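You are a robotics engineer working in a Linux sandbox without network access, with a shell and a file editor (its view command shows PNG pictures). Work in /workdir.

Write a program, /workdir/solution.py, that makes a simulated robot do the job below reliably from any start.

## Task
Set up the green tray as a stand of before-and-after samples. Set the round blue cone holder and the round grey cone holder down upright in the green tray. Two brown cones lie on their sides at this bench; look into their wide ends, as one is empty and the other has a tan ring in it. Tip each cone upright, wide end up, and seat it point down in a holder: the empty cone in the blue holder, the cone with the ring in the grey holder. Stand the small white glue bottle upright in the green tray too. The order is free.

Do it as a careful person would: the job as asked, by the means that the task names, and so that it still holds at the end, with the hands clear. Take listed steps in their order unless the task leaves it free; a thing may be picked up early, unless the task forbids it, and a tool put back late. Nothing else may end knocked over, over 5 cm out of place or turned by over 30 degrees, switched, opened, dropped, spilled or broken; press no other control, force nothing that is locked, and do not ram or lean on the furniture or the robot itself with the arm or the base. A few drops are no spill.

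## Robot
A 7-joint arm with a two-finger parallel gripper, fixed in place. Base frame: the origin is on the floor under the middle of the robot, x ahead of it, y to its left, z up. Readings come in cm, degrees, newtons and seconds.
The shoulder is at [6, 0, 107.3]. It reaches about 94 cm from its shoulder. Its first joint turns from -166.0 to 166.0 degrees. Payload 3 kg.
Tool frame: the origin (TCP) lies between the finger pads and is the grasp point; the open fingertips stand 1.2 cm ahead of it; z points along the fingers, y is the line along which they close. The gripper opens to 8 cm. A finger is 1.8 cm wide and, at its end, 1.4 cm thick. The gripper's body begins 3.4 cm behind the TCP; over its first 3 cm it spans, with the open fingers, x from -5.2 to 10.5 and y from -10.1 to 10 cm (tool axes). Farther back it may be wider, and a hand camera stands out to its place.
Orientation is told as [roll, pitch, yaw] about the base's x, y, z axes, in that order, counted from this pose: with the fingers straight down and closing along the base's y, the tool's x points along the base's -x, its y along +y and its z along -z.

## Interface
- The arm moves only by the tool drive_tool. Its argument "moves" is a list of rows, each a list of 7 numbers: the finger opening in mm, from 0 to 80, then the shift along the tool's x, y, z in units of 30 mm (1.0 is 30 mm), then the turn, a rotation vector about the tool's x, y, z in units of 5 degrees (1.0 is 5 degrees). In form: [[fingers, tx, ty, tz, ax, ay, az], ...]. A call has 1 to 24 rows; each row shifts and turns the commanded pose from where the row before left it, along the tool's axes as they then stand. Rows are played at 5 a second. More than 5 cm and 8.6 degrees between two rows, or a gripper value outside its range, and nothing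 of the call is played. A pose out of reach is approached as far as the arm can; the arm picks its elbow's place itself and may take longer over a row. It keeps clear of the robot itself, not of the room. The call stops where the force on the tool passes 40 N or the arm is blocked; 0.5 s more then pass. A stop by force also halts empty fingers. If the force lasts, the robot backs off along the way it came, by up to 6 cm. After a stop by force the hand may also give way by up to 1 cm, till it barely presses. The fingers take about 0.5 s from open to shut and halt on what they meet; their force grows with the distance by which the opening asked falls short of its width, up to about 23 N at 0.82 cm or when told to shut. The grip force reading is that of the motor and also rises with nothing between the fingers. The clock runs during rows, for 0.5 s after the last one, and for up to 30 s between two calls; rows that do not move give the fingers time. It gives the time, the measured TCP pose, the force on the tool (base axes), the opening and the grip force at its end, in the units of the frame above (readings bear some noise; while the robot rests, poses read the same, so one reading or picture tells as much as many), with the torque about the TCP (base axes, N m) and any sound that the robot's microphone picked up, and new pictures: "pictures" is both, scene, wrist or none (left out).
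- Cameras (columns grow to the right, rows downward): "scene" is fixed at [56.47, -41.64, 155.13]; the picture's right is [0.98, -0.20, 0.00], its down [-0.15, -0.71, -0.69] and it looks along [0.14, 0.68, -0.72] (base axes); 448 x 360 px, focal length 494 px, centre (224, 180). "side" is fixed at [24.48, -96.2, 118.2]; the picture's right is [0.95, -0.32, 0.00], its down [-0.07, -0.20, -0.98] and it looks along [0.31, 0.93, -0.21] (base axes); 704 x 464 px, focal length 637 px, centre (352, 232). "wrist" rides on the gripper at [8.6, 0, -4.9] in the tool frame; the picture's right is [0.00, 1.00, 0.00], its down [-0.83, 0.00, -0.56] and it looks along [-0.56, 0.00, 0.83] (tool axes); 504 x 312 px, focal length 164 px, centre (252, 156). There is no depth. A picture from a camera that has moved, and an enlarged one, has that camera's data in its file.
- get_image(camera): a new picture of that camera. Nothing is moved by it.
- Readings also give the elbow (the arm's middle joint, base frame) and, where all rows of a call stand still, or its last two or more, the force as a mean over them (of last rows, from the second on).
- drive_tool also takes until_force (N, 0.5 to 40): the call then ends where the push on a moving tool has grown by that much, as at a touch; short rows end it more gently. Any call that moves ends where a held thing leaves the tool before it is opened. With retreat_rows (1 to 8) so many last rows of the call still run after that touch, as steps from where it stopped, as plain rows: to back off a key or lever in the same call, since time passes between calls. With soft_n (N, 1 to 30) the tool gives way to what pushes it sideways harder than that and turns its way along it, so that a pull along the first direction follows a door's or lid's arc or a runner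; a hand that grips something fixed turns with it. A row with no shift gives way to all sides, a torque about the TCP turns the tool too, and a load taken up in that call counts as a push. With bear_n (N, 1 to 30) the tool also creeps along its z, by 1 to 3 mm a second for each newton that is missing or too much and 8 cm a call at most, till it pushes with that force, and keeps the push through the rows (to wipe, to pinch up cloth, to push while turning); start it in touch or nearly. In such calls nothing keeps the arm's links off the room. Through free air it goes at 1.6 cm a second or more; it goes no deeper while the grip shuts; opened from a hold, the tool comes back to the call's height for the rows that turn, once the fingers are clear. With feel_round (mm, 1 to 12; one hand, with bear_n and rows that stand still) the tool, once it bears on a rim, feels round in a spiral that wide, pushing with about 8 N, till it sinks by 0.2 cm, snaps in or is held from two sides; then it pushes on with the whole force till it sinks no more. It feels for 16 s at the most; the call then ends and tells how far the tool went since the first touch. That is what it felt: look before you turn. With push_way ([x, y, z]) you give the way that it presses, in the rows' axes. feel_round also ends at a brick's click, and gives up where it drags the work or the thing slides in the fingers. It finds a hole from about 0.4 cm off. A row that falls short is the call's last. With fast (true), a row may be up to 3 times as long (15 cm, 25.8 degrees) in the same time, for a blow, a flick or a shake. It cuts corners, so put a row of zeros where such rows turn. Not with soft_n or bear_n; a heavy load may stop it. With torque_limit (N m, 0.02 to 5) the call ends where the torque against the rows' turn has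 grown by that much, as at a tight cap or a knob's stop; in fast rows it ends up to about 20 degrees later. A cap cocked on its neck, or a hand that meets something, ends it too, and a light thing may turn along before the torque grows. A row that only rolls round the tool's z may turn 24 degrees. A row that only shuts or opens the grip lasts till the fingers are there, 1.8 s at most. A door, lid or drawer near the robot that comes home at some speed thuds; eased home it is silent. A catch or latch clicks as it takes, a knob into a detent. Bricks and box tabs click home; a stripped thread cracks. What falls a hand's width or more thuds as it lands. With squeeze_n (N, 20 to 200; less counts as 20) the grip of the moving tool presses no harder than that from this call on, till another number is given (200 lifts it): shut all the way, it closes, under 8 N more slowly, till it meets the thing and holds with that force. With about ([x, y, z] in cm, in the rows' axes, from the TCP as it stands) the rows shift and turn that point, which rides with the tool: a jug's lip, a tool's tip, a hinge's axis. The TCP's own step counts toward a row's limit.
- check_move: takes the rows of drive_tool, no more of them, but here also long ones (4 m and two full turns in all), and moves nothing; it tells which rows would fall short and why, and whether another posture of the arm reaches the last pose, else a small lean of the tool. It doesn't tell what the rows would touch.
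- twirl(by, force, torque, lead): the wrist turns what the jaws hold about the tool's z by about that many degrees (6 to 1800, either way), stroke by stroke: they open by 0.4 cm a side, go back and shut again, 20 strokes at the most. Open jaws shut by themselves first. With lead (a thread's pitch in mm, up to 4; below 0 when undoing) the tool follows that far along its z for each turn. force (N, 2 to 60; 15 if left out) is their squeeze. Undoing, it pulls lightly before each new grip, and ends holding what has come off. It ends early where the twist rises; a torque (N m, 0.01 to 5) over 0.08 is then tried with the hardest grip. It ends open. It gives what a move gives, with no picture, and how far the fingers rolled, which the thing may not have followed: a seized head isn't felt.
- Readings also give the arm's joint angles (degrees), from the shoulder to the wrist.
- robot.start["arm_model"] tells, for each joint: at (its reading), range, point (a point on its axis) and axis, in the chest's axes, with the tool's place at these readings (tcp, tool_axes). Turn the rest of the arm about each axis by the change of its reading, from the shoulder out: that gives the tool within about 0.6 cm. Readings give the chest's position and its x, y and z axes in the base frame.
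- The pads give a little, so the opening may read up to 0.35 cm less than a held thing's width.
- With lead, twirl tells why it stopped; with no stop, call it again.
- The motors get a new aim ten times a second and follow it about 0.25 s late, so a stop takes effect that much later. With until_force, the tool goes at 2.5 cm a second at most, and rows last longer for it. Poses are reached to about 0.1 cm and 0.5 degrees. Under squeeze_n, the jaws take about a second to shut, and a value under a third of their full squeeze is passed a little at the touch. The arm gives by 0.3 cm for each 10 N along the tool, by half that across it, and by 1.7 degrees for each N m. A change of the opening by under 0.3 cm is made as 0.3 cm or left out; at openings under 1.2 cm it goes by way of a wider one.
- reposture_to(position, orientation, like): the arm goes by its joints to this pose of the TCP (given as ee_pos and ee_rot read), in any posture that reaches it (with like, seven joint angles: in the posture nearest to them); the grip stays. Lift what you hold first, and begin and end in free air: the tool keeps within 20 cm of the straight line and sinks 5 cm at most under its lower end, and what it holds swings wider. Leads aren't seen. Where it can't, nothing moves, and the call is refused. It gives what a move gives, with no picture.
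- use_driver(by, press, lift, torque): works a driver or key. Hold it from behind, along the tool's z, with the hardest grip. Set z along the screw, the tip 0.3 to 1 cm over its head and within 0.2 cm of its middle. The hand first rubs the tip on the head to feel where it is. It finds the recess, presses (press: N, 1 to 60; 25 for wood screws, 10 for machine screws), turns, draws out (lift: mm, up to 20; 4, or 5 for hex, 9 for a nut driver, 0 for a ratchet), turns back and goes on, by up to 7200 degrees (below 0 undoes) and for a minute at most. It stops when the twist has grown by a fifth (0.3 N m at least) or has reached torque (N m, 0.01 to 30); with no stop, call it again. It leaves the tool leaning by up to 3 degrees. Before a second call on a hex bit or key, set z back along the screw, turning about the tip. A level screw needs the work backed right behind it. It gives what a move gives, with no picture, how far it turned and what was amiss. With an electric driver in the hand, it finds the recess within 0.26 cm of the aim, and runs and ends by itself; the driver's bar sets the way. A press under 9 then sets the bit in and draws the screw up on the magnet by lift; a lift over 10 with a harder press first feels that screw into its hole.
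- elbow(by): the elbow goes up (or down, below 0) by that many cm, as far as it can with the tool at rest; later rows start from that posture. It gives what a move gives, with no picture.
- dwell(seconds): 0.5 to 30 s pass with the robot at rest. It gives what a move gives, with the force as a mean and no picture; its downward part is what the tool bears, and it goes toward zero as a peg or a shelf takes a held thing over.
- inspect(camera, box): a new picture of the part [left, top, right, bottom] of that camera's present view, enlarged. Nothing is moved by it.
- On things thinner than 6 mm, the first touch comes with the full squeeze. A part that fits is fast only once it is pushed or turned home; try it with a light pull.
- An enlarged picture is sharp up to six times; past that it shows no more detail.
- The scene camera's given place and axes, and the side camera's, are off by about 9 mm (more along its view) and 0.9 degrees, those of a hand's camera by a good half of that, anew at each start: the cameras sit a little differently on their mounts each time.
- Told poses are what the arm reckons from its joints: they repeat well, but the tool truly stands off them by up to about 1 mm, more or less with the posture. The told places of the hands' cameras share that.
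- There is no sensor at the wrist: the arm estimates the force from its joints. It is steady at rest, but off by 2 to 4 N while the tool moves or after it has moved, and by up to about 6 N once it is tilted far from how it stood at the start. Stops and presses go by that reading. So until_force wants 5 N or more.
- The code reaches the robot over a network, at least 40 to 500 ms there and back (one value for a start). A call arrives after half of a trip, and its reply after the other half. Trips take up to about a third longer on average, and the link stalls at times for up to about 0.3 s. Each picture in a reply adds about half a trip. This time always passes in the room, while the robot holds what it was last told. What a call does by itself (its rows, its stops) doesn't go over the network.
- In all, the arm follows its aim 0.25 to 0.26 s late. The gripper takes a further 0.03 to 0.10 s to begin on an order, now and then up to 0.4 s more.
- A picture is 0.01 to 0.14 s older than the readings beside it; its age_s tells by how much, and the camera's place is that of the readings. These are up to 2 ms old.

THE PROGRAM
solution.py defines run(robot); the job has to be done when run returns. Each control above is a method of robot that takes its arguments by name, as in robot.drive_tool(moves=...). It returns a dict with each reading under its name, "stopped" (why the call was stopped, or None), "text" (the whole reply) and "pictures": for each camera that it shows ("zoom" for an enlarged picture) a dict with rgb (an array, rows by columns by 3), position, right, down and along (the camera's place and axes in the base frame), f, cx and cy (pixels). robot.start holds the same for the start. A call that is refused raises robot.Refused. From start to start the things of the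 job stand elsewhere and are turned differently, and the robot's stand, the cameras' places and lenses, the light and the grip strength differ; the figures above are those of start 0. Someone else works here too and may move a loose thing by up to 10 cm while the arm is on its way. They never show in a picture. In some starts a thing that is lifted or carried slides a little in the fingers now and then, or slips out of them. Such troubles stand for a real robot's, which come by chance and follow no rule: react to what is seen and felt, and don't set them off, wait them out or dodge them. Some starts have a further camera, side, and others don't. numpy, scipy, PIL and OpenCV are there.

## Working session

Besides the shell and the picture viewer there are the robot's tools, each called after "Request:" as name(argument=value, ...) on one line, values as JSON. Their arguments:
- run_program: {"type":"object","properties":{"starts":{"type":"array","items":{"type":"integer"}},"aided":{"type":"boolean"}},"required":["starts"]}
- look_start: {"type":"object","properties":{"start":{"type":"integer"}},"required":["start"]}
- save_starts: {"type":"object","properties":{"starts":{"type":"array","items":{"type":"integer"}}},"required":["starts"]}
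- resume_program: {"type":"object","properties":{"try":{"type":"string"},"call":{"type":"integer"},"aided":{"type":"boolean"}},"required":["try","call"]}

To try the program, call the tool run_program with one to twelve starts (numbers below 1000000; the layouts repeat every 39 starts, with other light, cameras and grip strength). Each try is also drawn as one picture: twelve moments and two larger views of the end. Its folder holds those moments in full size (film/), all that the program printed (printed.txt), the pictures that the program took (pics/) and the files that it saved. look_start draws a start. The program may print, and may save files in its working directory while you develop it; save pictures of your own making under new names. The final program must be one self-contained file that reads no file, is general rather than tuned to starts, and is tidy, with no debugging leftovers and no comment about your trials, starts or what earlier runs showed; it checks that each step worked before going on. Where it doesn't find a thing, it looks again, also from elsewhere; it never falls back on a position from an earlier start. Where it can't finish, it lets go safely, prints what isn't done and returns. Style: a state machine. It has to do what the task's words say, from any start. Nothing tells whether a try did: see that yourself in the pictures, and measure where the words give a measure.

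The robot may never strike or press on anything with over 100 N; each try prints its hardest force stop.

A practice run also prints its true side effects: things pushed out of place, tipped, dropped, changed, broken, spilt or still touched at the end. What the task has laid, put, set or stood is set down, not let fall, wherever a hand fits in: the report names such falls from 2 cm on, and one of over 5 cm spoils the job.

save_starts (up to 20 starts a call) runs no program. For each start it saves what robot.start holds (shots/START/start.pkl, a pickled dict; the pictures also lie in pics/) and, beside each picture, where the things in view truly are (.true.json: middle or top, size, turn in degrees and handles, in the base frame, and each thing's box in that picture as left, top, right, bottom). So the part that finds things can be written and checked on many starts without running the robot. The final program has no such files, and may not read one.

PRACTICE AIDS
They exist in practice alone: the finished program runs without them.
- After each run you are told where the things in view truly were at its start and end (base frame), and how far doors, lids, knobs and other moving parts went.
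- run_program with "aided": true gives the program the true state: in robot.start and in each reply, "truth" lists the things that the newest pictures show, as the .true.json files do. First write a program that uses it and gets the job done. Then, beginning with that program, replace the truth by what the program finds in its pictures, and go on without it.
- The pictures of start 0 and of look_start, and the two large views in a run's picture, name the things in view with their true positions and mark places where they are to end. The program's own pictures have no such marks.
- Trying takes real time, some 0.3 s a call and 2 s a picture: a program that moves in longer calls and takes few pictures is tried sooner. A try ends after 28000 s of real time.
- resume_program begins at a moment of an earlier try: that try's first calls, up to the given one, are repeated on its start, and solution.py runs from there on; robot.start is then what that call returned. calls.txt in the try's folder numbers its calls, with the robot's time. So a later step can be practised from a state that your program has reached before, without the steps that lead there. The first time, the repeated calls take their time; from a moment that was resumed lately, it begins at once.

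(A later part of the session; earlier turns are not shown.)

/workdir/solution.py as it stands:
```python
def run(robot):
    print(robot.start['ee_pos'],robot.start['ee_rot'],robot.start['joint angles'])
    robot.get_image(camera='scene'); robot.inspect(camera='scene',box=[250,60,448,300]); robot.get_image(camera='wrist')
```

Request:
resume_program(try="013_start9", call=86)

```text
start 9: the program ran to its end; ended at 183 s after 3 calls; force stops 1, the hardest at 40 N; side effects: none; picture: runs/014_start9/film.png
truly, at the start (base frame, cm): cone holder middle [95.3, 12.8, 77.6], turned 19.0 degrees; green packing tray top [54.1, 32.8, 75.4], turned -129.0 degrees; cone holder middle [75.2, 20.0, 77.6], turned 151.0 degrees; brown cone middle [70.6, 6.7, 76.8], turned 30.0 degrees; blue cone holder top [95.3, 12.8, 75.5], turned 19.0 degrees; finished cone middle [51.8, 41.6, 77.2], turned 46.0 degrees; grey cone holder top [75.2, 20.0, 75.5], turned 151.0 degrees; glue bottle middle [77.1, -0.9, 80.4], turned -59.0 degrees; green packing tray middle [54.1, 32.8, 77.5], turned -129.0 degrees; black backpack middle [42.7, 62.8, 82.5], turned -45.0 degrees; backpack strap middle [26.4, 42.3, 67.6]
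truly, at the end (base frame, cm): cone holder middle [95.3, 12.8, 77.6], turned 19.0 degrees; green packing tray top [54.1, 32.8, 75.4], turned -129.0 degrees; cone holder middle [57.0, 23.4, 78.0], turned 158.0 degrees; brown cone middle [70.6, 6.7, 76.8], turned 30.0 degrees; blue cone holder top [95.3, 12.8, 75.5], turned 19.0 degrees; finished cone middle [57.0, 23.4, 80.8], turned -142.0 degrees; grey cone holder top [57.0, 23.4, 75.9], turned 158.0 degrees; glue bottle middle [77.1, -0.9, 80.4], turned -59.0 degrees; tan ring middle [92.3, -12.3, 77.1], turned -119.0 degrees; tan ring middle [93.4, -10.6, 77.5], turned -162.0 degrees; tan ring middle [90.6, -14.8, 75.8], turned 124.0 degrees; tan ring middle [97.2, -7.4, 77.3], turned 146.0 degrees; tan ring middle [97.7, -7.3, 75.8], turned -107.0 degrees; tan ring middle [101.9, -2.8, 78.4], turned 155.0 degrees; tan ring middle [102.0, -2.7, 77.2], turned 157.0 degrees; tan ring middle [102.9, -9.0, 77.8], turned 21.0 degrees
truly, parts that move: drill feed lever turns from 0 (shut) to 75 (open) degrees: -0 at the start, -0 to -0 on the way, -0 at the end; drill quill slides from 0 (shut) to 46 (open) mm: -0 at the start, -0 to -0 on the way, -0 at the end; drill chuck turns from 0 (shut) to 360 (open) degrees: 0 at the start, 0 to 0 on the way, 0 at the end
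[77.16, -6.97, 88.66] [-0.5, 31.6, -87.0] [0.0, 49.6, -18.8, 73.6, 45.9, 76.0, 54.2]
```

```bash
cd /workdir; ls; wc -l src/*.py; cat mk.sh; ls runs | tail -30
```

```text
data.py
dev.py
ed.py
exp
mk.sh
pics
runs
shots
solution.py
src
start0
tools.py
v
  249 src/a_geometry.py
  252 src/b_vision.py
  114 src/c_find.py
  181 src/d_reach.py
  308 src/e_plan.py
   72 src/f_arm.py
  102 src/g_eyes.py
  319 src/h_job.py
 1597 total
cd /workdir
if [ "$1" = final ]; then cat src/[a-z]_*.py > solution.py; else cat src/[a-z]_*.py exp/devlog.py > solution.py; fi
python -m pyflakes solution.py 2>/dev/null | grep -v "redefinition of unused 'run'"; python -c "import ast;ast.parse(open('solution.py').read())"
009_start66
009_start68
009_start69
009_start70
009_start73
009_start78
009_start84
010_start0
010_start8
011_start2
011_start7
012_start0
012_start1
012_start2
012_start3
012_start4
012_start5
012_start6
012_start8
013_start0
013_start1
013_start10
013_start11
013_start12
013_start13
013_start14
013_start15
013_start5
013_start9
014_start9
```

```bash
cd /workdir; cat src/a_geometry.py src/b_vision.py
```

```text
"""Set up the green tray as a stand of before-and-after samples.

The hand camera finds the tray, the holders, the cones and the glue bottle by fitting
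their known shapes to its pictures. A planner then picks, for one thing at a time, a grip
and a place that the arm can reach without touching anything else. A state machine
carries each step out, checks it by touch and by sight, and plans anew from what it sees.

Lengths are in cm, angles in degrees, and poses are 4 x 4 matrices in the base frame.
"""
import itertools
from collections import Counter
from dataclasses import dataclass, replace
from enum import Enum
from functools import cache, cached_property, reduce

import cv2
import numpy as np
from scipy import ndimage
from scipy.optimize import least_squares
from scipy.spatial import ConvexHull, KDTree
from scipy.spatial.transform import Rotation

BENCH_Z = 75.0
TRAY_FLOOR = 0.4                        # thickness of the tray's floor
TRAY_INNER = np.array([11.3, 13.8])     # half sides of the tray's floor
TRAY_OUTER = np.array([13.0, 15.5])     # half sides of the tray's rim
TRAY_HEIGHT = 5.0
HOLDER_HEIGHT = 5.2
CONE_LENGTH = 9.9
CONE_SLOPE = 19.0                       # between a cone's axis and its flats
CONE_SEAT = 0.45                        # height of a seated cone's point over the holder's foot
PAD_MIDDLE = 0.28                       # the pads' middle lies this far ahead of the TCP
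FULL_OPENING = 8.0
HOVER = 11.0                            # the hand comes in and leaves this far along its fingers
HORIZON = 3.0                           # clearances beyond this count as ample
UP = np.array([0.0, 0.0, 1.0])


# ---------------------------------------------------------------- poses

def shift(x=0.0, y=0.0, z=0.0):
    """Translations; the arguments may be arrays."""
    xyz = np.stack(np.broadcast_arrays(x, y, z), -1)
    pose = np.tile(np.eye(4), xyz.shape[:-1] + (1, 1))
    pose[..., :3, 3] = xyz
    return pose


def twist(rotvec):
    """Rotations by vectors in degrees."""
    rotvec = np.asarray(rotvec, float)
    pose = shift(np.zeros(rotvec.shape[:-1]))
    matrix = Rotation.from_rotvec(rotvec.reshape(-1, 3), degrees=True).as_matrix()
    pose[..., :3, :3] = matrix.reshape(rotvec.shape[:-1] + (3, 3))
    return pose


def turn(axis, angle):
    """Rotations about the axis 'x', 'y' or 'z'; the angle may be an array."""
    return twist(np.multiply.outer(angle, np.eye(3)["xyz".index(axis)]))


def inverse(pose):
    return np.linalg.inv(pose)


def apply(pose, points):
    """Points (P, 3) moved by one pose or by a stack of poses."""
    return points @ np.swapaxes(pose[..., :3, :3], -1, -2) + pose[..., None, :3, 3]


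def unit(vectors):
    return vectors / np.maximum(np.linalg.norm(vectors, axis=-1, keepdims=True), 1e-9)


def dot(a, b):
    return np.sum(a * b, -1)


def heading(vector):
    return np.degrees(np.arctan2(vector[..., 1], vector[..., 0]))


def wrap(angle, middle=0.0):
    return (angle - middle + 180.0) % 360.0 - 180.0 + middle


def lean(pose):
    """Angle between a pose's z axis and the vertical."""
    return np.degrees(np.arccos(np.clip(pose[..., 2, 2], -1.0, 1.0)))


def difference(a, b):
    """Distance and angle between two poses."""
    angle = np.degrees(Rotation.from_matrix(a[:3, :3].T @ b[:3, :3]).magnitude())
    return np.linalg.norm(a[:3, 3] - b[:3, 3]), angle


def grid(*axes):
    """All combinations of the given values, as one array for each axis."""
    return [a.ravel() for a in np.meshgrid(*axes, indexing="ij")]


FINGERS_DOWN = turn("y", 180.0)


# ---------------------------------------------------------------- shapes

def oval(half_x, z, half_y=None, corners=24):
    angle = np.linspace(0.0, 2 * np.pi, corners, endpoint=False)
    return np.column_stack([half_x * np.cos(angle), (half_y or half_x) * np.sin(angle),
                            np.full(corners, z)])


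def box(xs, ys, zs):
    return np.column_stack(grid(xs, ys, zs)).astype(float)


def rounded_rectangle(half, radius, z):
    points = oval(radius, z) @ turn("z", 7.5)[:3, :3]
    points[:, :2] += np.sign(points[:, :2]) * (half - radius)
    return points


def surface_points(triangles, spacing):
    """Points spread over triangles, about one for each cell of the given spacing."""
    points = []
    for a, b, c in triangles:
        count = int(2 * max(np.linalg.norm(b - a), np.linalg.norm(c - a)) / spacing) + 2
        u, v = grid(*[np.linspace(0.0, 1.0, count)] * 2)
        points.append((a + np.outer(u, b - a) + np.outer(v, c - a))[u + v < 1.001])
    points = np.vstack([np.vstack(triangles)] + points)
    return points[np.unique((points / spacing).round(), axis=0, return_index=True)[1]]


class Shape:
    """A union of convex parts, each given by its corners.

    The parts give the outline in a picture. Creases are level loops that show as edges from
    above. Solids, where given, stand in for the parts when clearances are worked out.
    """
    CELL = 0.25

    def __init__(self, parts, creases=(), solids=None):
        self.parts, self.creases = parts, creases
        self.solids = solids or parts
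        self.corners = np.vstack(parts)
        self.middle = (self.corners.min(0) + self.corners.max(0)) / 2
        self.radius = np.linalg.norm(self.corners - self.middle, axis=1).max()
        self.origin = self.corners.min(0) - HORIZON

    @cached_property
    def points(self):
        return surface_points([t for s in self.solids for t in s[ConvexHull(s).simplices]], 0.8)

    @cached_property
    def planes(self):
        return [np.unique(ConvexHull(s).equations.round(4), axis=0).astype(np.float32) for s in self.solids]

    @cached_property
    def field(self):
        """The distance from the shape on a grid round it, erring low near edges."""
        x, y, z = np.ix_(*[np.arange(low, high + HORIZON + self.CELL, self.CELL, dtype=np.float32)
                           for low, high in zip(self.origin, self.corners.max(0))])
        field = np.float32(HORIZON)
        for planes in self.planes:
            heights = (a * x + b * y + (c * z + d) for a, b, c, d in planes)
            field = np.minimum(field, reduce(np.maximum, heights))
        return field

    def gaps(self, poses, points):
        """The least distance from the shape, at each pose, to any of the points."""
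        to_cells = (shift(*(0.5 - self.origin / self.CELL))
                    @ np.diag([1 / self.CELL] * 3 + [1.0]) @ inverse(poses)).astype(np.float32)
        points = np.column_stack([points, np.ones(len(points))]).astype(np.float32).T
        last = np.array(self.field.shape, np.float32)[:, None] - 1
        gaps = np.full(len(poses), HORIZON)
        for first in range(0, len(poses) if points.size else 0, 64):
            cells = np.clip(to_cells[first:first + 64, :3] @ points, 0, last).astype(np.int32)
            gaps[first:first + 64] = self.field[cells[:, 0], cells[:, 1], cells[:, 2]].min(1)
        return gaps

    def hides(self, pose, eye, points, margin=0.2):
        """Whether the shape stands between an eye and each point."""
        local = apply(inverse(pose), np.vstack([eye, points]))
        hidden = np.zeros(len(points), bool)
        for planes in self.planes:
            slope = (local[1:] - local[0]) @ planes[:, :3].T + 1e-9
            crossing = (margin - planes[:, :3] @ local[0] - planes[:, 3]) / slope
            enters = np.where(slope < 0, crossing, 0.0).max(1, initial=0.0)
            hidden |= enters < np.where(slope > 0, crossing, 1.0).min(1, initial=1.0)
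        return hidden

    def lowest(self, poses):
        return apply(poses, self.corners)[..., 2].min(-1)


def solid(*corner_sets):
    return np.vstack(corner_sets)


def tray_walls():
    walls = []
    for (along, across), side in itertools.product([(0, 1), (1, 0)], (-1, 1)):
        low = box([side * TRAY_INNER[across]], [-TRAY_INNER[along], TRAY_INNER[along]], [TRAY_FLOOR])
        high = box(side * (TRAY_OUTER[across] - np.array([0.0, 0.9])),
                   [-TRAY_OUTER[along], TRAY_OUTER[along]], [TRAY_HEIGHT])
        walls.append(solid(low, high)[:, [across, along, 2]])
    return walls


TRAY = Shape([solid(rounded_rectangle(TRAY_INNER + 0.4, 1.6, 0.0),
                    rounded_rectangle(TRAY_OUTER, 2.0, TRAY_HEIGHT - 0.3),
                    rounded_rectangle(TRAY_OUTER, 2.0, TRAY_HEIGHT))], solids=tray_walls())
HOLDER = Shape([solid(oval(4.0, 0.0), oval(4.0, 0.65), oval(2.85, 1.1)),
                solid(oval(2.85, 1.1), oval(2.77, HOLDER_HEIGHT))],
               creases=[oval(2.15, HOLDER_HEIGHT, corners=6), oval(2.75, HOLDER_HEIGHT)])
CONE = Shape([solid(oval(0.17, 0.0, corners=6), oval(4.05, CONE_LENGTH, corners=6))])
BOTTLE = Shape([solid(oval(1.55, 0.0, 1.0), oval(1.7, 0.2, 1.15), oval(1.7, 4.4, 1.15),
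                      oval(1.45, 5.4, 1.0), oval(0.65, 6.25, 0.6)),
                solid(oval(0.77, 6.3), oval(0.77, 7.2), oval(0.38, 7.5)),
                solid(oval(0.38, 7.5, corners=12), oval(0.12, 10.8, corners=12))])


def fingertip(opening, side):
    ys = side * (opening / 2 + np.array([0.0, 1.4]))
    return solid(box([-0.9, 0.9], ys, [-0.65, 0.9]), box([-0.6, 0.6], ys, [1.2]))


def finger_shank(opening, side):
    return solid(box([-0.9, 0.9], side * (opening / 2 + np.array([0.6, 1.5])), [-0.65]),
                 box([-1.05, 1.05], side * (opening / 2 + np.array([0.9, 2.65])), [-2.3, -3.4]))


def fingers(opening):
    return [part(opening, side) for part in (fingertip, finger_shank) for side in (-1, 1)]


HAND_BODY = Shape([
    solid(box([-1.9, 1.9], [-9.7, 9.7], [-3.4]), box([-2.3, 2.3], [-10.3, 10.3], [-4.6]),
          box([-3.1, 3.1], [-10.1, 10.1], [-10.8])),                                      # palm
    box([-5.3, -2.0], [-1.7, 1.7], [-4.2, -8.2]),                                         # counterweight
    box([7.4, 11.2], [-1.4, 1.4], [-4.6, -8.2]),                                          # camera
    solid(box([2.5], [-0.6, 0.6], [-8.6, -9.9]), box([8.5], [-0.6, 0.6], [-6.4, -7.7])),  # its rod
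    solid(oval(4.6, -10.5, corners=12), oval(4.6, -15.5, corners=12),
          box([-2.8, 2.8], [-9.3], [-10.5, -15.5])),                                      # last link
    solid(oval(4.6, -15.5, corners=12), oval(4.6, -29.0, corners=12))])                   # last joint
HAND = Shape(HAND_BODY.parts + fingers(FULL_OPENING))
HAND_ON_ITS_WAY_IN = Shape([solid(part, part - HOVER * UP) for part in HAND.parts])


# ---------------------------------------------------------------- pictures

# A colour has one or more shades: log brightness, log red over green and log blue over green,
# and then the spreads of these.
GREEN = ((3.8, -0.5, -0.41, 0.9, 0.19, 0.17),)
BLUE = ((3.9, -0.2, 0.27, 0.6, 0.17, 0.14),         # on the bench
        (3.5, -0.46, 0.32, 0.55, 0.17, 0.15))       # and in the tray's shade
GREY = ((4.05, 0.0, -0.11, 0.5, 0.12, 0.12), (3.55, -0.14, -0.11, 0.45, 0.14, 0.13))
WHITE = ((4.9, 0.08, -0.13, 0.55, 0.14, 0.13), (4.55, -0.06, -0.09, 0.45, 0.13, 0.12))
WOOD = ((4.0, 0.45, -0.6, 0.7, 0.17, 0.19),)
BLACK = ((2.7, -0.03, -0.05, 0.65, 0.2, 0.22),)
BROWN = ((3.5, 0.34, -0.2, 0.6, 0.19, 0.2),         # a cone's outside,
         (2.5, 0.45, -0.24, 0.6, 0.27, 0.22),       # its inside
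         (3.9, 0.25, -0.36, 0.45, 0.12, 0.1))       # and the ring
BORDER_COLOURS = {TRAY: GREEN, CONE: BROWN}     # these tell a thing's outline from its inner edges
TINT_GAIN = 2.5                                 # edges in tint are far less noisy than in brightness


@cache
def hand_in_view(opening):
    return Shape(HAND_BODY.parts[:1] + fingers(opening))


class View:
    """A picture and its camera. A hand camera's picture also knows where the hand is."""

    def __init__(self, picture, mount=None, opening=FULL_OPENING):
        self.rgb = picture["rgb"]
        self.size = np.array(self.rgb.shape[1::-1])
        self.f = picture["f"]
        self.centre = np.array([picture["cx"], picture["cy"]]) - 0.5
        self.told = shift(*picture["position"])
        axes = np.column_stack([picture[name] for name in ("right", "down", "along")])
        self.told[:3, :3] = Rotation.from_matrix(axes).as_matrix()
        self.camera = self.told
        self.tool = None if mount is None else self.told @ inverse(mount)
        self.blockers = [] if mount is None else [(hand_in_view(round(opening, 1)), self.tool)]
        smooth = cv2.GaussianBlur(np.sqrt(self.rgb.astype(np.float32) + 8.0), (0, 0), 0.8)
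        grey = smooth.mean(-1, keepdims=True)
        self.contrast = grey + TINT_GAIN * (smooth - grey)
        self.grain = 0.03 + np.median(np.linalg.norm(np.diff(self.contrast, axis=1), axis=-1))
        red, green, blue = np.moveaxis(np.log(np.maximum(smooth ** 2 - 6.0, 1.0)), -1, 0)
        self.colours = np.dstack([(red + green + blue) / 3, red - green, blue - green])
        self.colour_map, self.edge_map = cache(self.colour_map), cache(self.edge_map)

    def project(self, points):
        """Pixels of points; those behind the camera land far outside the picture."""
        local = (points - self.camera[:3, 3]) @ self.camera[:3, :3]
        return self.centre + self.f * local[..., :2] / np.maximum(local[..., 2:], 0.5)

    def scale(self, points):
        """Pixels for each cm at points."""
        return self.f / np.maximum((points - self.camera[:3, 3]) @ self.camera[:3, 2], 0.5)

    def frames(self, pixels):
        return np.all((pixels > 2) & (pixels < self.size - 3), -1)

    def cells(self, pixels):
        """Rows and columns of the nearest pixels."""
        column, row = np.moveaxis(np.clip(pixels + 0.5, 0, self.size - 1).astype(int), -1, 0)
        return row, column

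    def shows(self, points, blockers=()):
        """Whether points are in the picture and not behind the hand or the blockers."""
        shown = self.frames(self.project(points))
        for shape, pose in [*self.blockers, *blockers]:
            shown[shown] = ~shape.hides(pose, self.camera[:3, 3], points[shown])
        return shown

    def colour_map(self, colour):
        """How near each pixel comes to a colour, from 0 to 1."""
        offs = [(self.colours - shade[:3]) / shade[3:] for shade in np.float32(colour)]
        return np.exp(-np.min([dot(off, off) for off in offs], 0) ** 2 / 16)

    def likeness(self, colour, points):
        return self.colour_map(colour)[self.cells(self.project(points))]

    def edge_map(self, slack):
        """How clear an edge lies within some pixels, for each of eight directions across it."""
        gx = cv2.Sobel(self.contrast, -1, 1, 0, scale=0.125)
        gy = cv2.Sobel(self.contrast, -1, 0, 1, scale=0.125)
        strength = np.sqrt(dot(gx, gx) + dot(gy, gy)) + 1e-6
        clarity = strength ** 2 / (strength ** 2 + (2.5 * self.grain) ** 2)
        maps = []
        for angle in np.arange(8) * np.pi / 8:
            across = np.linalg.norm(gx * np.cos(angle) + gy * np.sin(angle), axis=-1) / strength
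            maps.append(cv2.dilate((clarity * across ** 8).astype(np.float32), np.ones((2 * slack + 1,) * 2)))
        return np.array(maps)


def mean_likeness(views, colour, points, blockers=None):
    """The likeness over the views that show each point, and the number of those views."""
    shown = np.array([view.frames(view.project(points)) if blockers is None else view.shows(points, blockers)
                      for view in views])
    likeness = np.array([view.likeness(colour, points) for view in views])
    return (likeness * shown).sum(0) / np.maximum(shown.sum(0), 1), shown.sum(0)


# ---------------------------------------------------------------- fitting shapes to pictures

QUARTER_TURN = np.array([[0.0, -1.0], [1.0, 0.0]])


def loop_samples(corners, pixels, spacing):
    """Evenly spaced points along a closed loop, with their outward normals in the picture."""
    sides = np.roll(pixels, -1, 0) - pixels
    ends = np.concatenate([[0.0], np.cumsum(np.linalg.norm(sides, axis=1))])
    count = int(np.clip(ends[-1] / spacing, 6, 240))
    where = np.interp((np.arange(count) + 0.5) * ends[-1] / count, ends, np.arange(len(ends)))
    side = np.minimum(where.astype(int), len(sides) - 1)
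    points = corners[side] + (where - side)[:, None] * (np.roll(corners, -1, 0) - corners)[side]
    return points, unit(sides[side] @ QUARTER_TURN)


def outline(view, shape, pose, spacing=4.0):
    """Points of a shape (in its own frame) that show as edges, and their normals in the picture."""
    hulls = []
    for part in shape.parts:
        pixels = view.project(apply(pose, part)).astype(np.float32)
        order = cv2.convexHull(pixels, returnPoints=False).ravel()
        hulls.append((part[order], pixels[order]))
    found = []
    for corners, pixels in hulls:
        points, normals = loop_samples(corners, pixels, spacing)
        outer = np.ones(len(points), bool)
        beside = view.project(apply(pose, points)) + normals
        for _, other in hulls:
            if other is not pixels:
                outward = (np.roll(other, -1, 0) - other) @ QUARTER_TURN
                outer &= np.any(beside @ outward.T > dot(other, outward), axis=1)
        found.append((points[outer], normals[outer]))
    for loop in shape.creases:
        if unit(view.camera[:3, 3] - apply(pose, loop).mean(0)) @ pose[:3, 2] > 0.25:
            found.append(loop_samples(loop, view.project(apply(pose, loop)), spacing))
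    return tuple(np.vstack(column) for column in zip(*found))


class Edges:
    """The outline of a shape in a picture, and the sharpest edge within a span across it."""

    def __init__(self, view, shape, pose, span, blockers=()):
        points, normals = outline(view, shape, pose)
        shown = view.shows(apply(pose, points), blockers)
        self.view, self.points, self.normals, self.share = view, points[shown], normals[shown], shown.mean()
        self.pixels = view.project(apply(pose, self.points))
        self.clear = np.zeros(len(self.points), bool)
        if shown.any():
            self.scale = view.scale(apply(pose, self.points).mean(0))
            self.snap(int(np.clip(span * self.scale, 3, 24)), BORDER_COLOURS.get(shape))

    def snap(self, half, colour):
        steps = np.arange(-half - 2, half + 3)
        across = self.pixels[:, None] + steps[:, None] * self.normals[:, None]
        tangents = (self.normals @ QUARTER_TURN)[:, None]
        profile = sum(cv2.remap(self.view.contrast, (across + k * tangents).astype(np.float32), None,
                                cv2.INTER_LINEAR) for k in (-1.5, 0.0, 1.5)) / 3
        slope = np.linalg.norm(profile[:, 2:] - profile[:, :-2], axis=-1) / 2
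        left, middle, right = slope[:, :-2], slope[:, 1:-1], slope[:, 2:]
        peak = (middle >= left) & (middle >= right) & self.view.frames(across[:, 2:-2])
        merit = peak * np.sqrt(middle) * np.exp(-0.8 * (steps[2:-2] / half) ** 2)
        if colour:
            likeness = self.view.colour_map(colour)[self.view.cells(across)]
            merit *= 0.2 + np.maximum(likeness[:, :-4] - likeness[:, 4:], 0.0)
        best = np.arange(len(merit)), merit.argmax(1)
        left, middle, right = left[best], middle[best], right[best]
        fraction = np.clip(0.5 * (right - left) / np.maximum(2 * middle - left - right, 1e-6), -0.5, 0.5)
        self.pixels = self.pixels + (steps[2:-2][best[1]] + fraction)[:, None] * self.normals
        self.clear = peak[best] & (middle > 1.5 * self.view.grain)

    def misses(self, pose):
        """How many pixels the outline at a pose lies off the clear edges."""
        return dot(self.view.project(apply(pose, self.points)) - self.pixels, self.normals)[self.clear]

    def hits(self, pose):
        return np.sum(np.abs(self.misses(pose)) < max(1.0, 0.1 * self.scale)) if self.clear.any() else 0


def small_motion(values):
    """The pose for a shift (3 values) and a rotation vector (3 values)."""
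    return shift(*values[:3]) @ twist(values[3:])


# How freely a fitted thing may shift and turn, along and about the axes of its pivot.
ON_BENCH = np.array([3.0, 3.0, 0.0, 0.0, 0.0, 30.0])
IN_FINGERS = np.array([1.0, 0.1, 1.0, 2.0, 15.0, 2.0])
IN_PLACE = np.array([0.15, 0.15, 0.0, 0.0, 0.0, 2.0])
IN_SEAT = np.array([0.3, 0.3, 0.1, 1.0, 1.0, 15.0])
ASKEW = np.array([1.5, 1.5, 1.0, 12.0, 12.0, 20.0])
CAMERA_PLAY = np.array([0.5, 0.5, 1.0, 0.6, 0.6, 0.6])


def best_values(misses, values, tolerance):
    """Values near zero that make the misses small. Misses well over the tolerance count little."""
    def residuals(values):
        off = misses(values) / tolerance
        return np.concatenate([tolerance * np.sign(off) * np.sqrt(np.log1p(off ** 2)), 2.0 * values])

    return least_squares(residuals, values, max_nfev=8).x


@dataclass
class Fit:
    pose: np.ndarray
    support: float          # share of the shown outline that lies on an edge
    share: float            # how much of the outline the best picture shows


def refine(shape, pose, views, blockers=(), freedom=ON_BENCH, pivot=None, spans=(0.8, 0.5, 0.25)):
    """Move a shape, as far as its freedom about the pivot allows, till it fits the pictures."""
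    if pivot is None:
        pivot = shift(*apply(pose, shape.middle[None])[0])
    start, axes = inverse(pivot) @ pose, np.diag(freedom)[freedom > 0]
    amounts = np.zeros(len(axes))

    def moved(values):
        return pivot @ small_motion(values @ axes) @ start

    def misses(values):
        there = moved(values)
        return np.concatenate([e.misses(there) for e in edges])

    for span in spans:
        edges = [Edges(view, shape, moved(amounts), span, blockers) for view in views]
        amounts = best_values(misses, amounts, max(0.7, 3 * span))
    pose = moved(amounts)
    support = sum(e.hits(pose) for e in edges) / max(sum(len(e.points) for e in edges), 1)
    return Fit(pose, support, max(e.share for e in edges))


def calibrate(views, things, error, spans):
    """Fit the hand camera's offset on its mount and the things' places to several pictures at once."""
    values = np.concatenate([error / CAMERA_PLAY, np.zeros(3 * len(things))])

    def placed(values):
        offset = small_motion(values[:6] * CAMERA_PLAY)
        for view in views:
            view.camera = view.told @ offset
        return [(shape, shift(x, y) @ shift(*pose[:3, 3]) @ turn("z", 10 * spin) @ shift(*-pose[:3, 3]) @ pose)
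                for (shape, pose), (x, y, spin) in zip(things, values[6:].reshape(-1, 3))]

    def misses(values):
        now = placed(values)
        return np.concatenate([e.misses(now[k][1]) for k, e in edges])

    for span in spans:
        now = placed(values)
        edges = [(k, Edges(view, *thing, span, now[:k] + now[k + 1:]))
                 for k, thing in enumerate(now) for view in views]
        values = best_values(misses, values, max(0.6, 2 * span))
    return values[:6] * CAMERA_PLAY, [pose for _, pose in placed(values)]
```

```bash
cd /workdir; cat src/c_find.py src/d_reach.py
```

```text
# ---------------------------------------------------------------- finding things

def resting(shape, tilt, turns, roll=0.0):
    """Poses of a shape tilted on the level z = 0, with its middle over the origin."""
    tilted = turn("x", tilt) @ turn("z", roll) @ shift(*-shape.middle)
    return turn("z", turns) @ shift(z=-shape.lowest(tilted)) @ tilted


ALL_ROUND = np.arange(0.0, 360.0, 10.0)
AS_FOUND = {HOLDER: resting(HOLDER, 0.0, [0.0, 20.0, 40.0]),
            CONE: resting(CONE, 90.0 - CONE_SLOPE, ALL_ROUND),
            BOTTLE: resting(BOTTLE, 0.0, [0.0, 45.0, 90.0, 135.0])}
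TOPPLED = {HOLDER: resting(HOLDER, 105.0, ALL_ROUND),
           CONE: resting(CONE, 180.0, ALL_ROUND[:6]),
           BOTTLE: resting(BOTTLE, 90.0, ALL_ROUND)}


def bench_grid(step, z):
    """A square grid of points round the robot, as rows and columns."""
    ticks = np.arange(-110.0, 110.0, step)
    return np.stack(np.broadcast_arrays(ticks[:, None], ticks[None], z), -1)


def rough_tray(views):
    """The tray's pose from the largest green patch, or None if that is too small."""
    points = bench_grid(1.0, BENCH_Z + TRAY_HEIGHT - 1.0)
    green = (mean_likeness(views, GREEN, points)[0] > 0.4) & (polar(points)[0] < 100)
    labels = ndimage.label(ndimage.binary_opening(ndimage.binary_closing(green), iterations=2))[0]
    areas = np.bincount(labels.ravel(), minlength=2)[1:]
    if areas.max() < TRAY_OUTER.prod():
        return None
    middle, sides, angle = cv2.minAreaRect(points[labels == areas.argmax() + 1][:, :2].astype(np.float32))
    return shift(*middle, BENCH_Z) @ turn("z", angle + 90.0 * (sides[0] > sides[1]))


def rough_poses(shape, colour, rests, views, tiles, floor):
    """The best matches of a shape's outline and colour, within square tiles of 6 cm."""
    offsets = box(*[np.arange(-3.0, 3.0, 0.4)] * 2, [0.0])
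    height = apply(rests[0], shape.middle[None])[0] * UP
    core, surround = oval(0.12 * shape.radius, 0.0, corners=5), oval(1.1 * shape.radius, 0.0, corners=8)
    matches = []
    for tile in tiles:
        spots = tile + offsets
        spots[:, 2] = floor(spots)
        likeness = mean_likeness(views, colour, spots[:, None] + height + core)[0].mean(1)
        if shape in BORDER_COLOURS:
            likeness -= mean_likeness(views, colour, spots[:, None] + height + surround)[0].mean(1) ** 2
        spots, likeness = spots[likeness > 0.4], likeness[likeness > 0.4]
        seeing = [view for view in views if view.frames(view.project(spots + height)).any()]
        for rest in rests if seeing else []:
            pose, edge, seen = shift(*spots[0]) @ rest, 0.0, 0.0
            for view in seeing:
                scale = view.scale(spots[0] + height)
                points, normals = outline(view, shape, pose, 0.7 * scale)
                pixels = view.project(apply(pose, points) + (spots - spots[0])[:, None])
                across = np.round(heading(normals) / 22.5).astype(int) % 8
                edges = view.edge_map(int(np.clip(0.28 * scale, 1, 4)))[(across, *view.cells(pixels))]
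                framed = view.frames(pixels)
                edge, seen = edge + (edges * framed).mean(1), seen + framed.mean(1)
            score = edge / (seen + 0.3) * likeness ** 0.3
            matches.append((score.max(), shift(*spots[score.argmax()]) @ rest))
    return [pose for _, pose in sorted(matches, key=lambda match: -match[0])]


def colour_share(shape, colour, pose, views, blockers):
    """How much of what shows of a shape has its colour."""
    inner = apply(pose, shape.middle + 0.6 * (shape.points[::4] - shape.middle))
    likeness, count = mean_likeness(views, colour, inner, blockers)
    return likeness[count > 0].mean() if count.any() else 0.0


def search(shape, colour, rests, views, tiles, floor, blockers, tries=6):
    """Good fits of a shape at different places in the tiles, the best first."""
    tried, fits = [], []
    for pose in rough_poses(shape, colour, rests, views, tiles, floor):
        middle = apply(pose, shape.middle[None])
        if (sum(np.linalg.norm(middle - other) < 4.0 for other in tried) >= 2
                or any(other.gaps(there[None], middle)[0] < 1.0 for other, there in blockers)):
            continue
        tried.append(middle)
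        fit = refine(shape, pose, views, blockers)
        fit.support *= min(1.0, 2.0 * colour_share(shape, colour, fit.pose, views, blockers))
        fits.append(fit)
        if len(tried) == tries:
            break
    distinct = []
    for fit in sorted(fits, key=lambda fit: -fit.support):
        middles = [apply(other.pose, shape.middle[None]) for other in (fit, *distinct)]
        if fit.share > 0.5 and all(np.linalg.norm(middles[0] - other) > 4.0 for other in middles[1:]):
            distinct.append(fit)
    return distinct


def find_furniture(views, blockers):
    """Points on the wooden walls and the black bulk that rise from the bench."""
    step, levels = 1.5, BENCH_Z + np.arange(0.5, 46.0, 1.5)
    heights = np.zeros(bench_grid(step, 0.0).shape[:2])
    for colour, widest in ((WOOD, 0.5), (BLACK, 6.5)):
        feet = bench_grid(step, BENCH_Z + widest)
        taken = np.abs(polar(feet)[0] - 75.0) < 33.0
        shown = np.array([view.shows(feet[taken], blockers) for view in views])
        alike = np.array([view.likeness(colour, feet[taken]) > 0.15 for view in views])
        taken[taken] = (shown.sum(0) > 1) & (alike | ~shown).all(0)
        taken = ndimage.binary_opening(ndimage.binary_closing(taken), np.ones((3, 3)))
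        columns = feet[taken][:, None] * (1 - UP) + np.maximum(levels, BENCH_Z + widest)[:, None] * UP
        likeness, count = mean_likeness(views, colour, columns)
        filled = np.logical_and.accumulate((likeness > 0.45) | (count == 0), axis=1)
        heights[taken] = np.maximum(heights[taken], filled.sum(1))
    heights = (heights > 0) * ndimage.maximum_filter(heights, 3)
    filled = np.arange(len(levels)) < heights[..., None]
    row, column, level = np.nonzero(filled & ~ndimage.binary_erosion(filled, border_value=1))
    return bench_grid(step, 0.0)[row, column] + levels[level, None] * UP


# ---------------------------------------------------------------- reach and clearance

SHOULDER = np.array([6.0, 0.0, 107.3])
UPPER_ARM, FOREARM, FOREARM_KINK = 32.66, 39.28, np.radians(12.1)
WRIST_BEHIND, WRIST_ASIDE = 20.7, 8.8           # the wrist's place from the TCP and the tool's axis
ROLLS = np.linspace(-203.0, 113.0, 56)          # readings of the last joint that are tried
ARM_BALLS = np.array([[0, -0.5], [0, 4], [0, 8], [9, 7], [18, 4], [27, 0]])  # up the forearm, leftward
ARM_RADIUS = 5.3


def polar(points):
    """Distance and bearing from the shoulder, seen from above."""
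    away = points - SHOULDER
    return np.hypot(away[..., 0], away[..., 1]), heading(away)


def from_polar(radius, bearing, z):
    return shift(SHOULDER[0] + radius * np.cos(np.radians(bearing)),
                 SHOULDER[1] + radius * np.sin(np.radians(bearing)), z)


def excess(value, start, width):
    """A cost that is nil up to start and has grown to one a width later."""
    return (np.maximum(value - start, 0.0) / width) ** 2


class Postures:
    """The easiest arm posture for each tool pose. Its strain is infinite out of reach."""

    def __init__(self, tools):
        x, y, z, tcp = (tools[:, None, :3, k].astype(np.float32) for k in range(4))
        roll = np.radians(ROLLS, dtype=np.float32)[:, None]
        outward = np.sin(roll) * y - np.cos(roll) * x
        hinge = np.cross(outward, z)
        wrist = tcp - WRIST_BEHIND * z - WRIST_ASIDE * outward - SHOULDER.astype(np.float32)
        span = np.sqrt(dot(wrist, wrist))
        along = wrist / span[..., None]
        left = unit(np.cross(UP.astype(np.float32), along))
        up = np.cross(along, left)
        cosine = (span ** 2 + FOREARM ** 2 - UPPER_ARM ** 2) / (2 * span * FOREARM)
        bend = np.arccos(np.clip(cosine, -1, 1)) + FOREARM_KINK

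        # The elbow swings out of the upright plane till the forearm is square to the wrist's hinge.
        a, b = dot(up, hinge), dot(left, hinge)
        ratio = dot(along, hinge) / np.tan(bend) / np.maximum(np.hypot(a, b), 1e-6)
        middle = np.arctan2(b, a)
        swing = middle - np.sign(middle) * np.arccos(np.clip(ratio, -1, 1))
        cos, sin = np.cos(swing)[..., None], np.sin(swing)[..., None]
        up, left = cos * up + sin * left, cos * left - sin * up
        forearm = np.cos(bend)[..., None] * along - np.sin(bend)[..., None] * up
        spin = np.degrees(np.arccos(np.clip(dot(left, hinge), -1, 1)))
        flex = np.degrees(np.arctan2(dot(np.cross(forearm, z), hinge), dot(forearm, z)))
        swing = np.abs(np.degrees(swing))

        strain = ((swing / 20) ** 2 + (spin / 80) ** 2 + excess(-flex, 12, 12) + excess(span, 70.0, 1.5)
                  + excess(np.abs(ROLLS + 45), 0, 300) + excess(np.abs(ROLLS + 45), 140, 18))
        strain[(span > UPPER_ARM + FOREARM - 0.1) | (np.abs(ratio) > 1) | (swing > 70)
               | (spin > 155) | (flex < -32)] = np.inf
        row, best = np.arange(len(tools))[:, None], strain.argmin(1)[:, None]
        self.strain, self.roll = strain.min(1), ROLLS[best[:, 0]]

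        # The arm picks its own posture, so the balls cover those near the easiest as well.
        near = np.clip(best + np.array([-12, -6, 0, 6, 12]), 0, len(ROLLS) - 1)
        near = np.where(np.isfinite(strain[row, near]), near, best)
        wrist, forearm, hinge = (vectors[row, near][:, :, None] for vectors in (wrist, forearm, hinge))
        balls = SHOULDER + wrist - ARM_BALLS[:, :1] * forearm + ARM_BALLS[:, 1:] * hinge
        self.balls = balls.reshape(len(tools), near.shape[1] * len(ARM_BALLS), 3)


def arm_gaps(balls, points):
    """The least distance from the wrist and the forearm to the points."""
    distances = KDTree(points).query(balls, distance_upper_bound=ARM_RADIUS + HORIZON)[0]
    return np.minimum(distances.min(-1) - ARM_RADIUS, HORIZON)


def crowding(gaps, least=0.5, ample=2.5):
    """The cost of passing close to something."""
    return np.where(gaps < least, np.inf, 4.0 * excess(-gaps, -ample, ample - least))


class Stances:
    """Tool poses that the hand comes in to along its fingers, and what they cost."""

    def __init__(self, tools, floor, fixed, cost=0.0):
        self.tools, flat = tools, tools.reshape(-1, 4, 4)
        cost = (cost + crowding(HAND.lowest(tools) - floor, 0.25, 1.0)).ravel()
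        index = np.flatnonzero(np.isfinite(cost))
        postures = Postures(flat[index])
        reached = postures.strain < 6.0
        cost[index] += np.where(reached, postures.strain, np.inf)
        self.index, self.balls = index[reached], postures.balls[reached]
        self.roll = np.zeros(tools.shape[:-2])
        self.roll.flat[index] = postures.roll
        cost[self.index] += 0.3 * Postures(flat[self.index] @ shift(z=-HOVER)).strain
        self.cost = cost.reshape(tools.shape[:-2]) + self.crowding(fixed)
        usable = np.isfinite(self.cost.ravel()[self.index])
        self.index, self.balls = self.index[usable], self.balls[usable]

    def crowding(self, points):
        """What each pose costs more if there are such points to keep clear of."""
        cost = np.zeros(self.tools.shape[:-2], np.float32)
        if len(self.index) and len(points):
            gaps = HAND_ON_ITS_WAY_IN.gaps(self.tools.reshape(-1, 4, 4)[self.index], points)
            cost.flat[self.index] = crowding(np.minimum(gaps, arm_gaps(self.balls, points)))
        return cost


# ---------------------------------------------------------------- routes

def swing_and_twist(pose):
    """A pose's lean (a rotation vector in its own axes) and then its turn about the vertical."""
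    swing = unit(np.cross(pose[2, :3], UP)) * lean(pose)
    return swing, heading((pose @ twist(-swing))[:3, 0])


def straight(a, b, step=3.0):
    """Tool poses on the short way from a to b, without a."""
    distance, angle = difference(a, b)
    if distance + angle < 1e-6:
        return np.empty((0, 4, 4))
    share = np.linspace(0.0, 1.0, int(max(distance / step, angle / 6.0)) + 2)[1:, None]
    rotvec = Rotation.from_matrix(a[:3, :3].T @ b[:3, :3]).as_rotvec(degrees=True)
    return shift(*(share * (b - a)[:3, 3]).T) @ a @ twist(share * rotvec)


def sweep(a, b, frame, roll_change):
    """Tool poses from a to b round the shoulder, such that a frame in the hand leans evenly."""
    ends = []
    for pose in (a @ frame, b @ frame):
        swing, spin = swing_and_twist(pose)
        ends.append(np.array([*polar(pose[:3, 3]), pose[2, 3], spin, *swing]))
    change = ends[1] - ends[0]
    change[3] = wrap(change[3], change[1] - roll_change)
    count = max(np.linalg.norm([change[0], np.radians(change[1]) * ends[0][0], change[2]]) / 2.5,
                np.linalg.norm(change[3:]) / 6.0)
    values = ends[0] + np.linspace(0.0, 1.0, int(count) + 2)[1:, None] * change
    return from_polar(*values.T[:3]) @ turn("z", values[:, 3]) @ twist(values[:, 4:]) @ inverse(frame)


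def routes(start, roll, goal, points, load=None, held=FINGERS_DOWN):
    """Ways from one tool pose to another, the best first: up, round the shoulder and down.

    A load is a shape at the pose `held` in the hand; it is carried as low as is safe.
    """
    def raised(tool, height, reach):
        place = (tool @ held)[:3, 3]
        radius, bearing = polar(place)
        there = from_polar(min(radius, reach), bearing, max(place[2], BENCH_Z + height))
        return shift(z=there[2, 3] - place[2]) @ tool, shift(*(there[:3, 3] - place)) @ tool

    roll_change = Postures(goal[None]).roll[0] - roll
    found = {}
    heights = (1.0, 3.5, 7.0, 9.5, 13.5, 18.0) if load else (12.0, 17.0, 22.0, 28.0)
    for height, reach in itertools.product(heights, (100.0, 74.0, 64.0)):
        (up, drawn_in), (above, near) = raised(start, height, reach), raised(goal, height, reach)
        way = np.vstack([straight(start, up), straight(up, drawn_in), sweep(drawn_in, near, held, roll_change),
                         straight(near, above), straight(above, goal)])
        key, postures = way.round(2).tobytes(), Postures(way)
        if len(way) < 2 or key in found or np.isinf(postures.strain[1:]).any():
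            continue
        gaps = np.minimum(HAND.gaps(way, points), arm_gaps(postures.balls, points))
        gaps = np.minimum(gaps, HAND.lowest(way) - BENCH_Z + 1.0)
        if load:
            gaps = np.minimum(gaps, load.gaps(way @ held, points) + 0.3)
            gaps = np.minimum(gaps, 5.0 * (load.lowest(way @ held) - BENCH_Z) + 1.0)
        cost = crowding(gaps, min(0.5, gaps[0] - 0.3, gaps[-1] - 0.3)).sum()
        if np.isfinite(cost):
            found[key] = (cost + np.minimum(postures.strain[1:], 8.0).mean() + 0.02 * len(way) + 0.1 * height, way)
    return [way for _, way in sorted(found.values(), key=lambda entry: entry[0])]


def viewpoints(target, direction, mount, points, distance=14.0):
    """Tool poses whose camera looks at a target from about a direction, the best first."""
    bearing, tilt, spin = grid(np.arange(0.0, 360.0, 30.0), [0.0, 15.0, 30.0], np.arange(0.0, 360.0, 30.0))
    tools = (shift(*target) @ turn("z", bearing) @ turn("y", -tilt) @ FINGERS_DOWN @ turn("z", spin)
             @ shift(2.0, 0.0, -distance))[(tilt > 0) | (bearing == 0)]
    off = np.degrees(np.arccos(np.clip(unit((tools @ mount)[:, :3, 3] - target) @ unit(direction), -1, 1)))
    cost = Stances(tools, BENCH_Z + 4.0, points, (off / 20) ** 2 + (180.0 - lean(tools)) / 40).cost
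    return tools[np.argsort(cost)[:np.isfinite(cost).sum()]]
```

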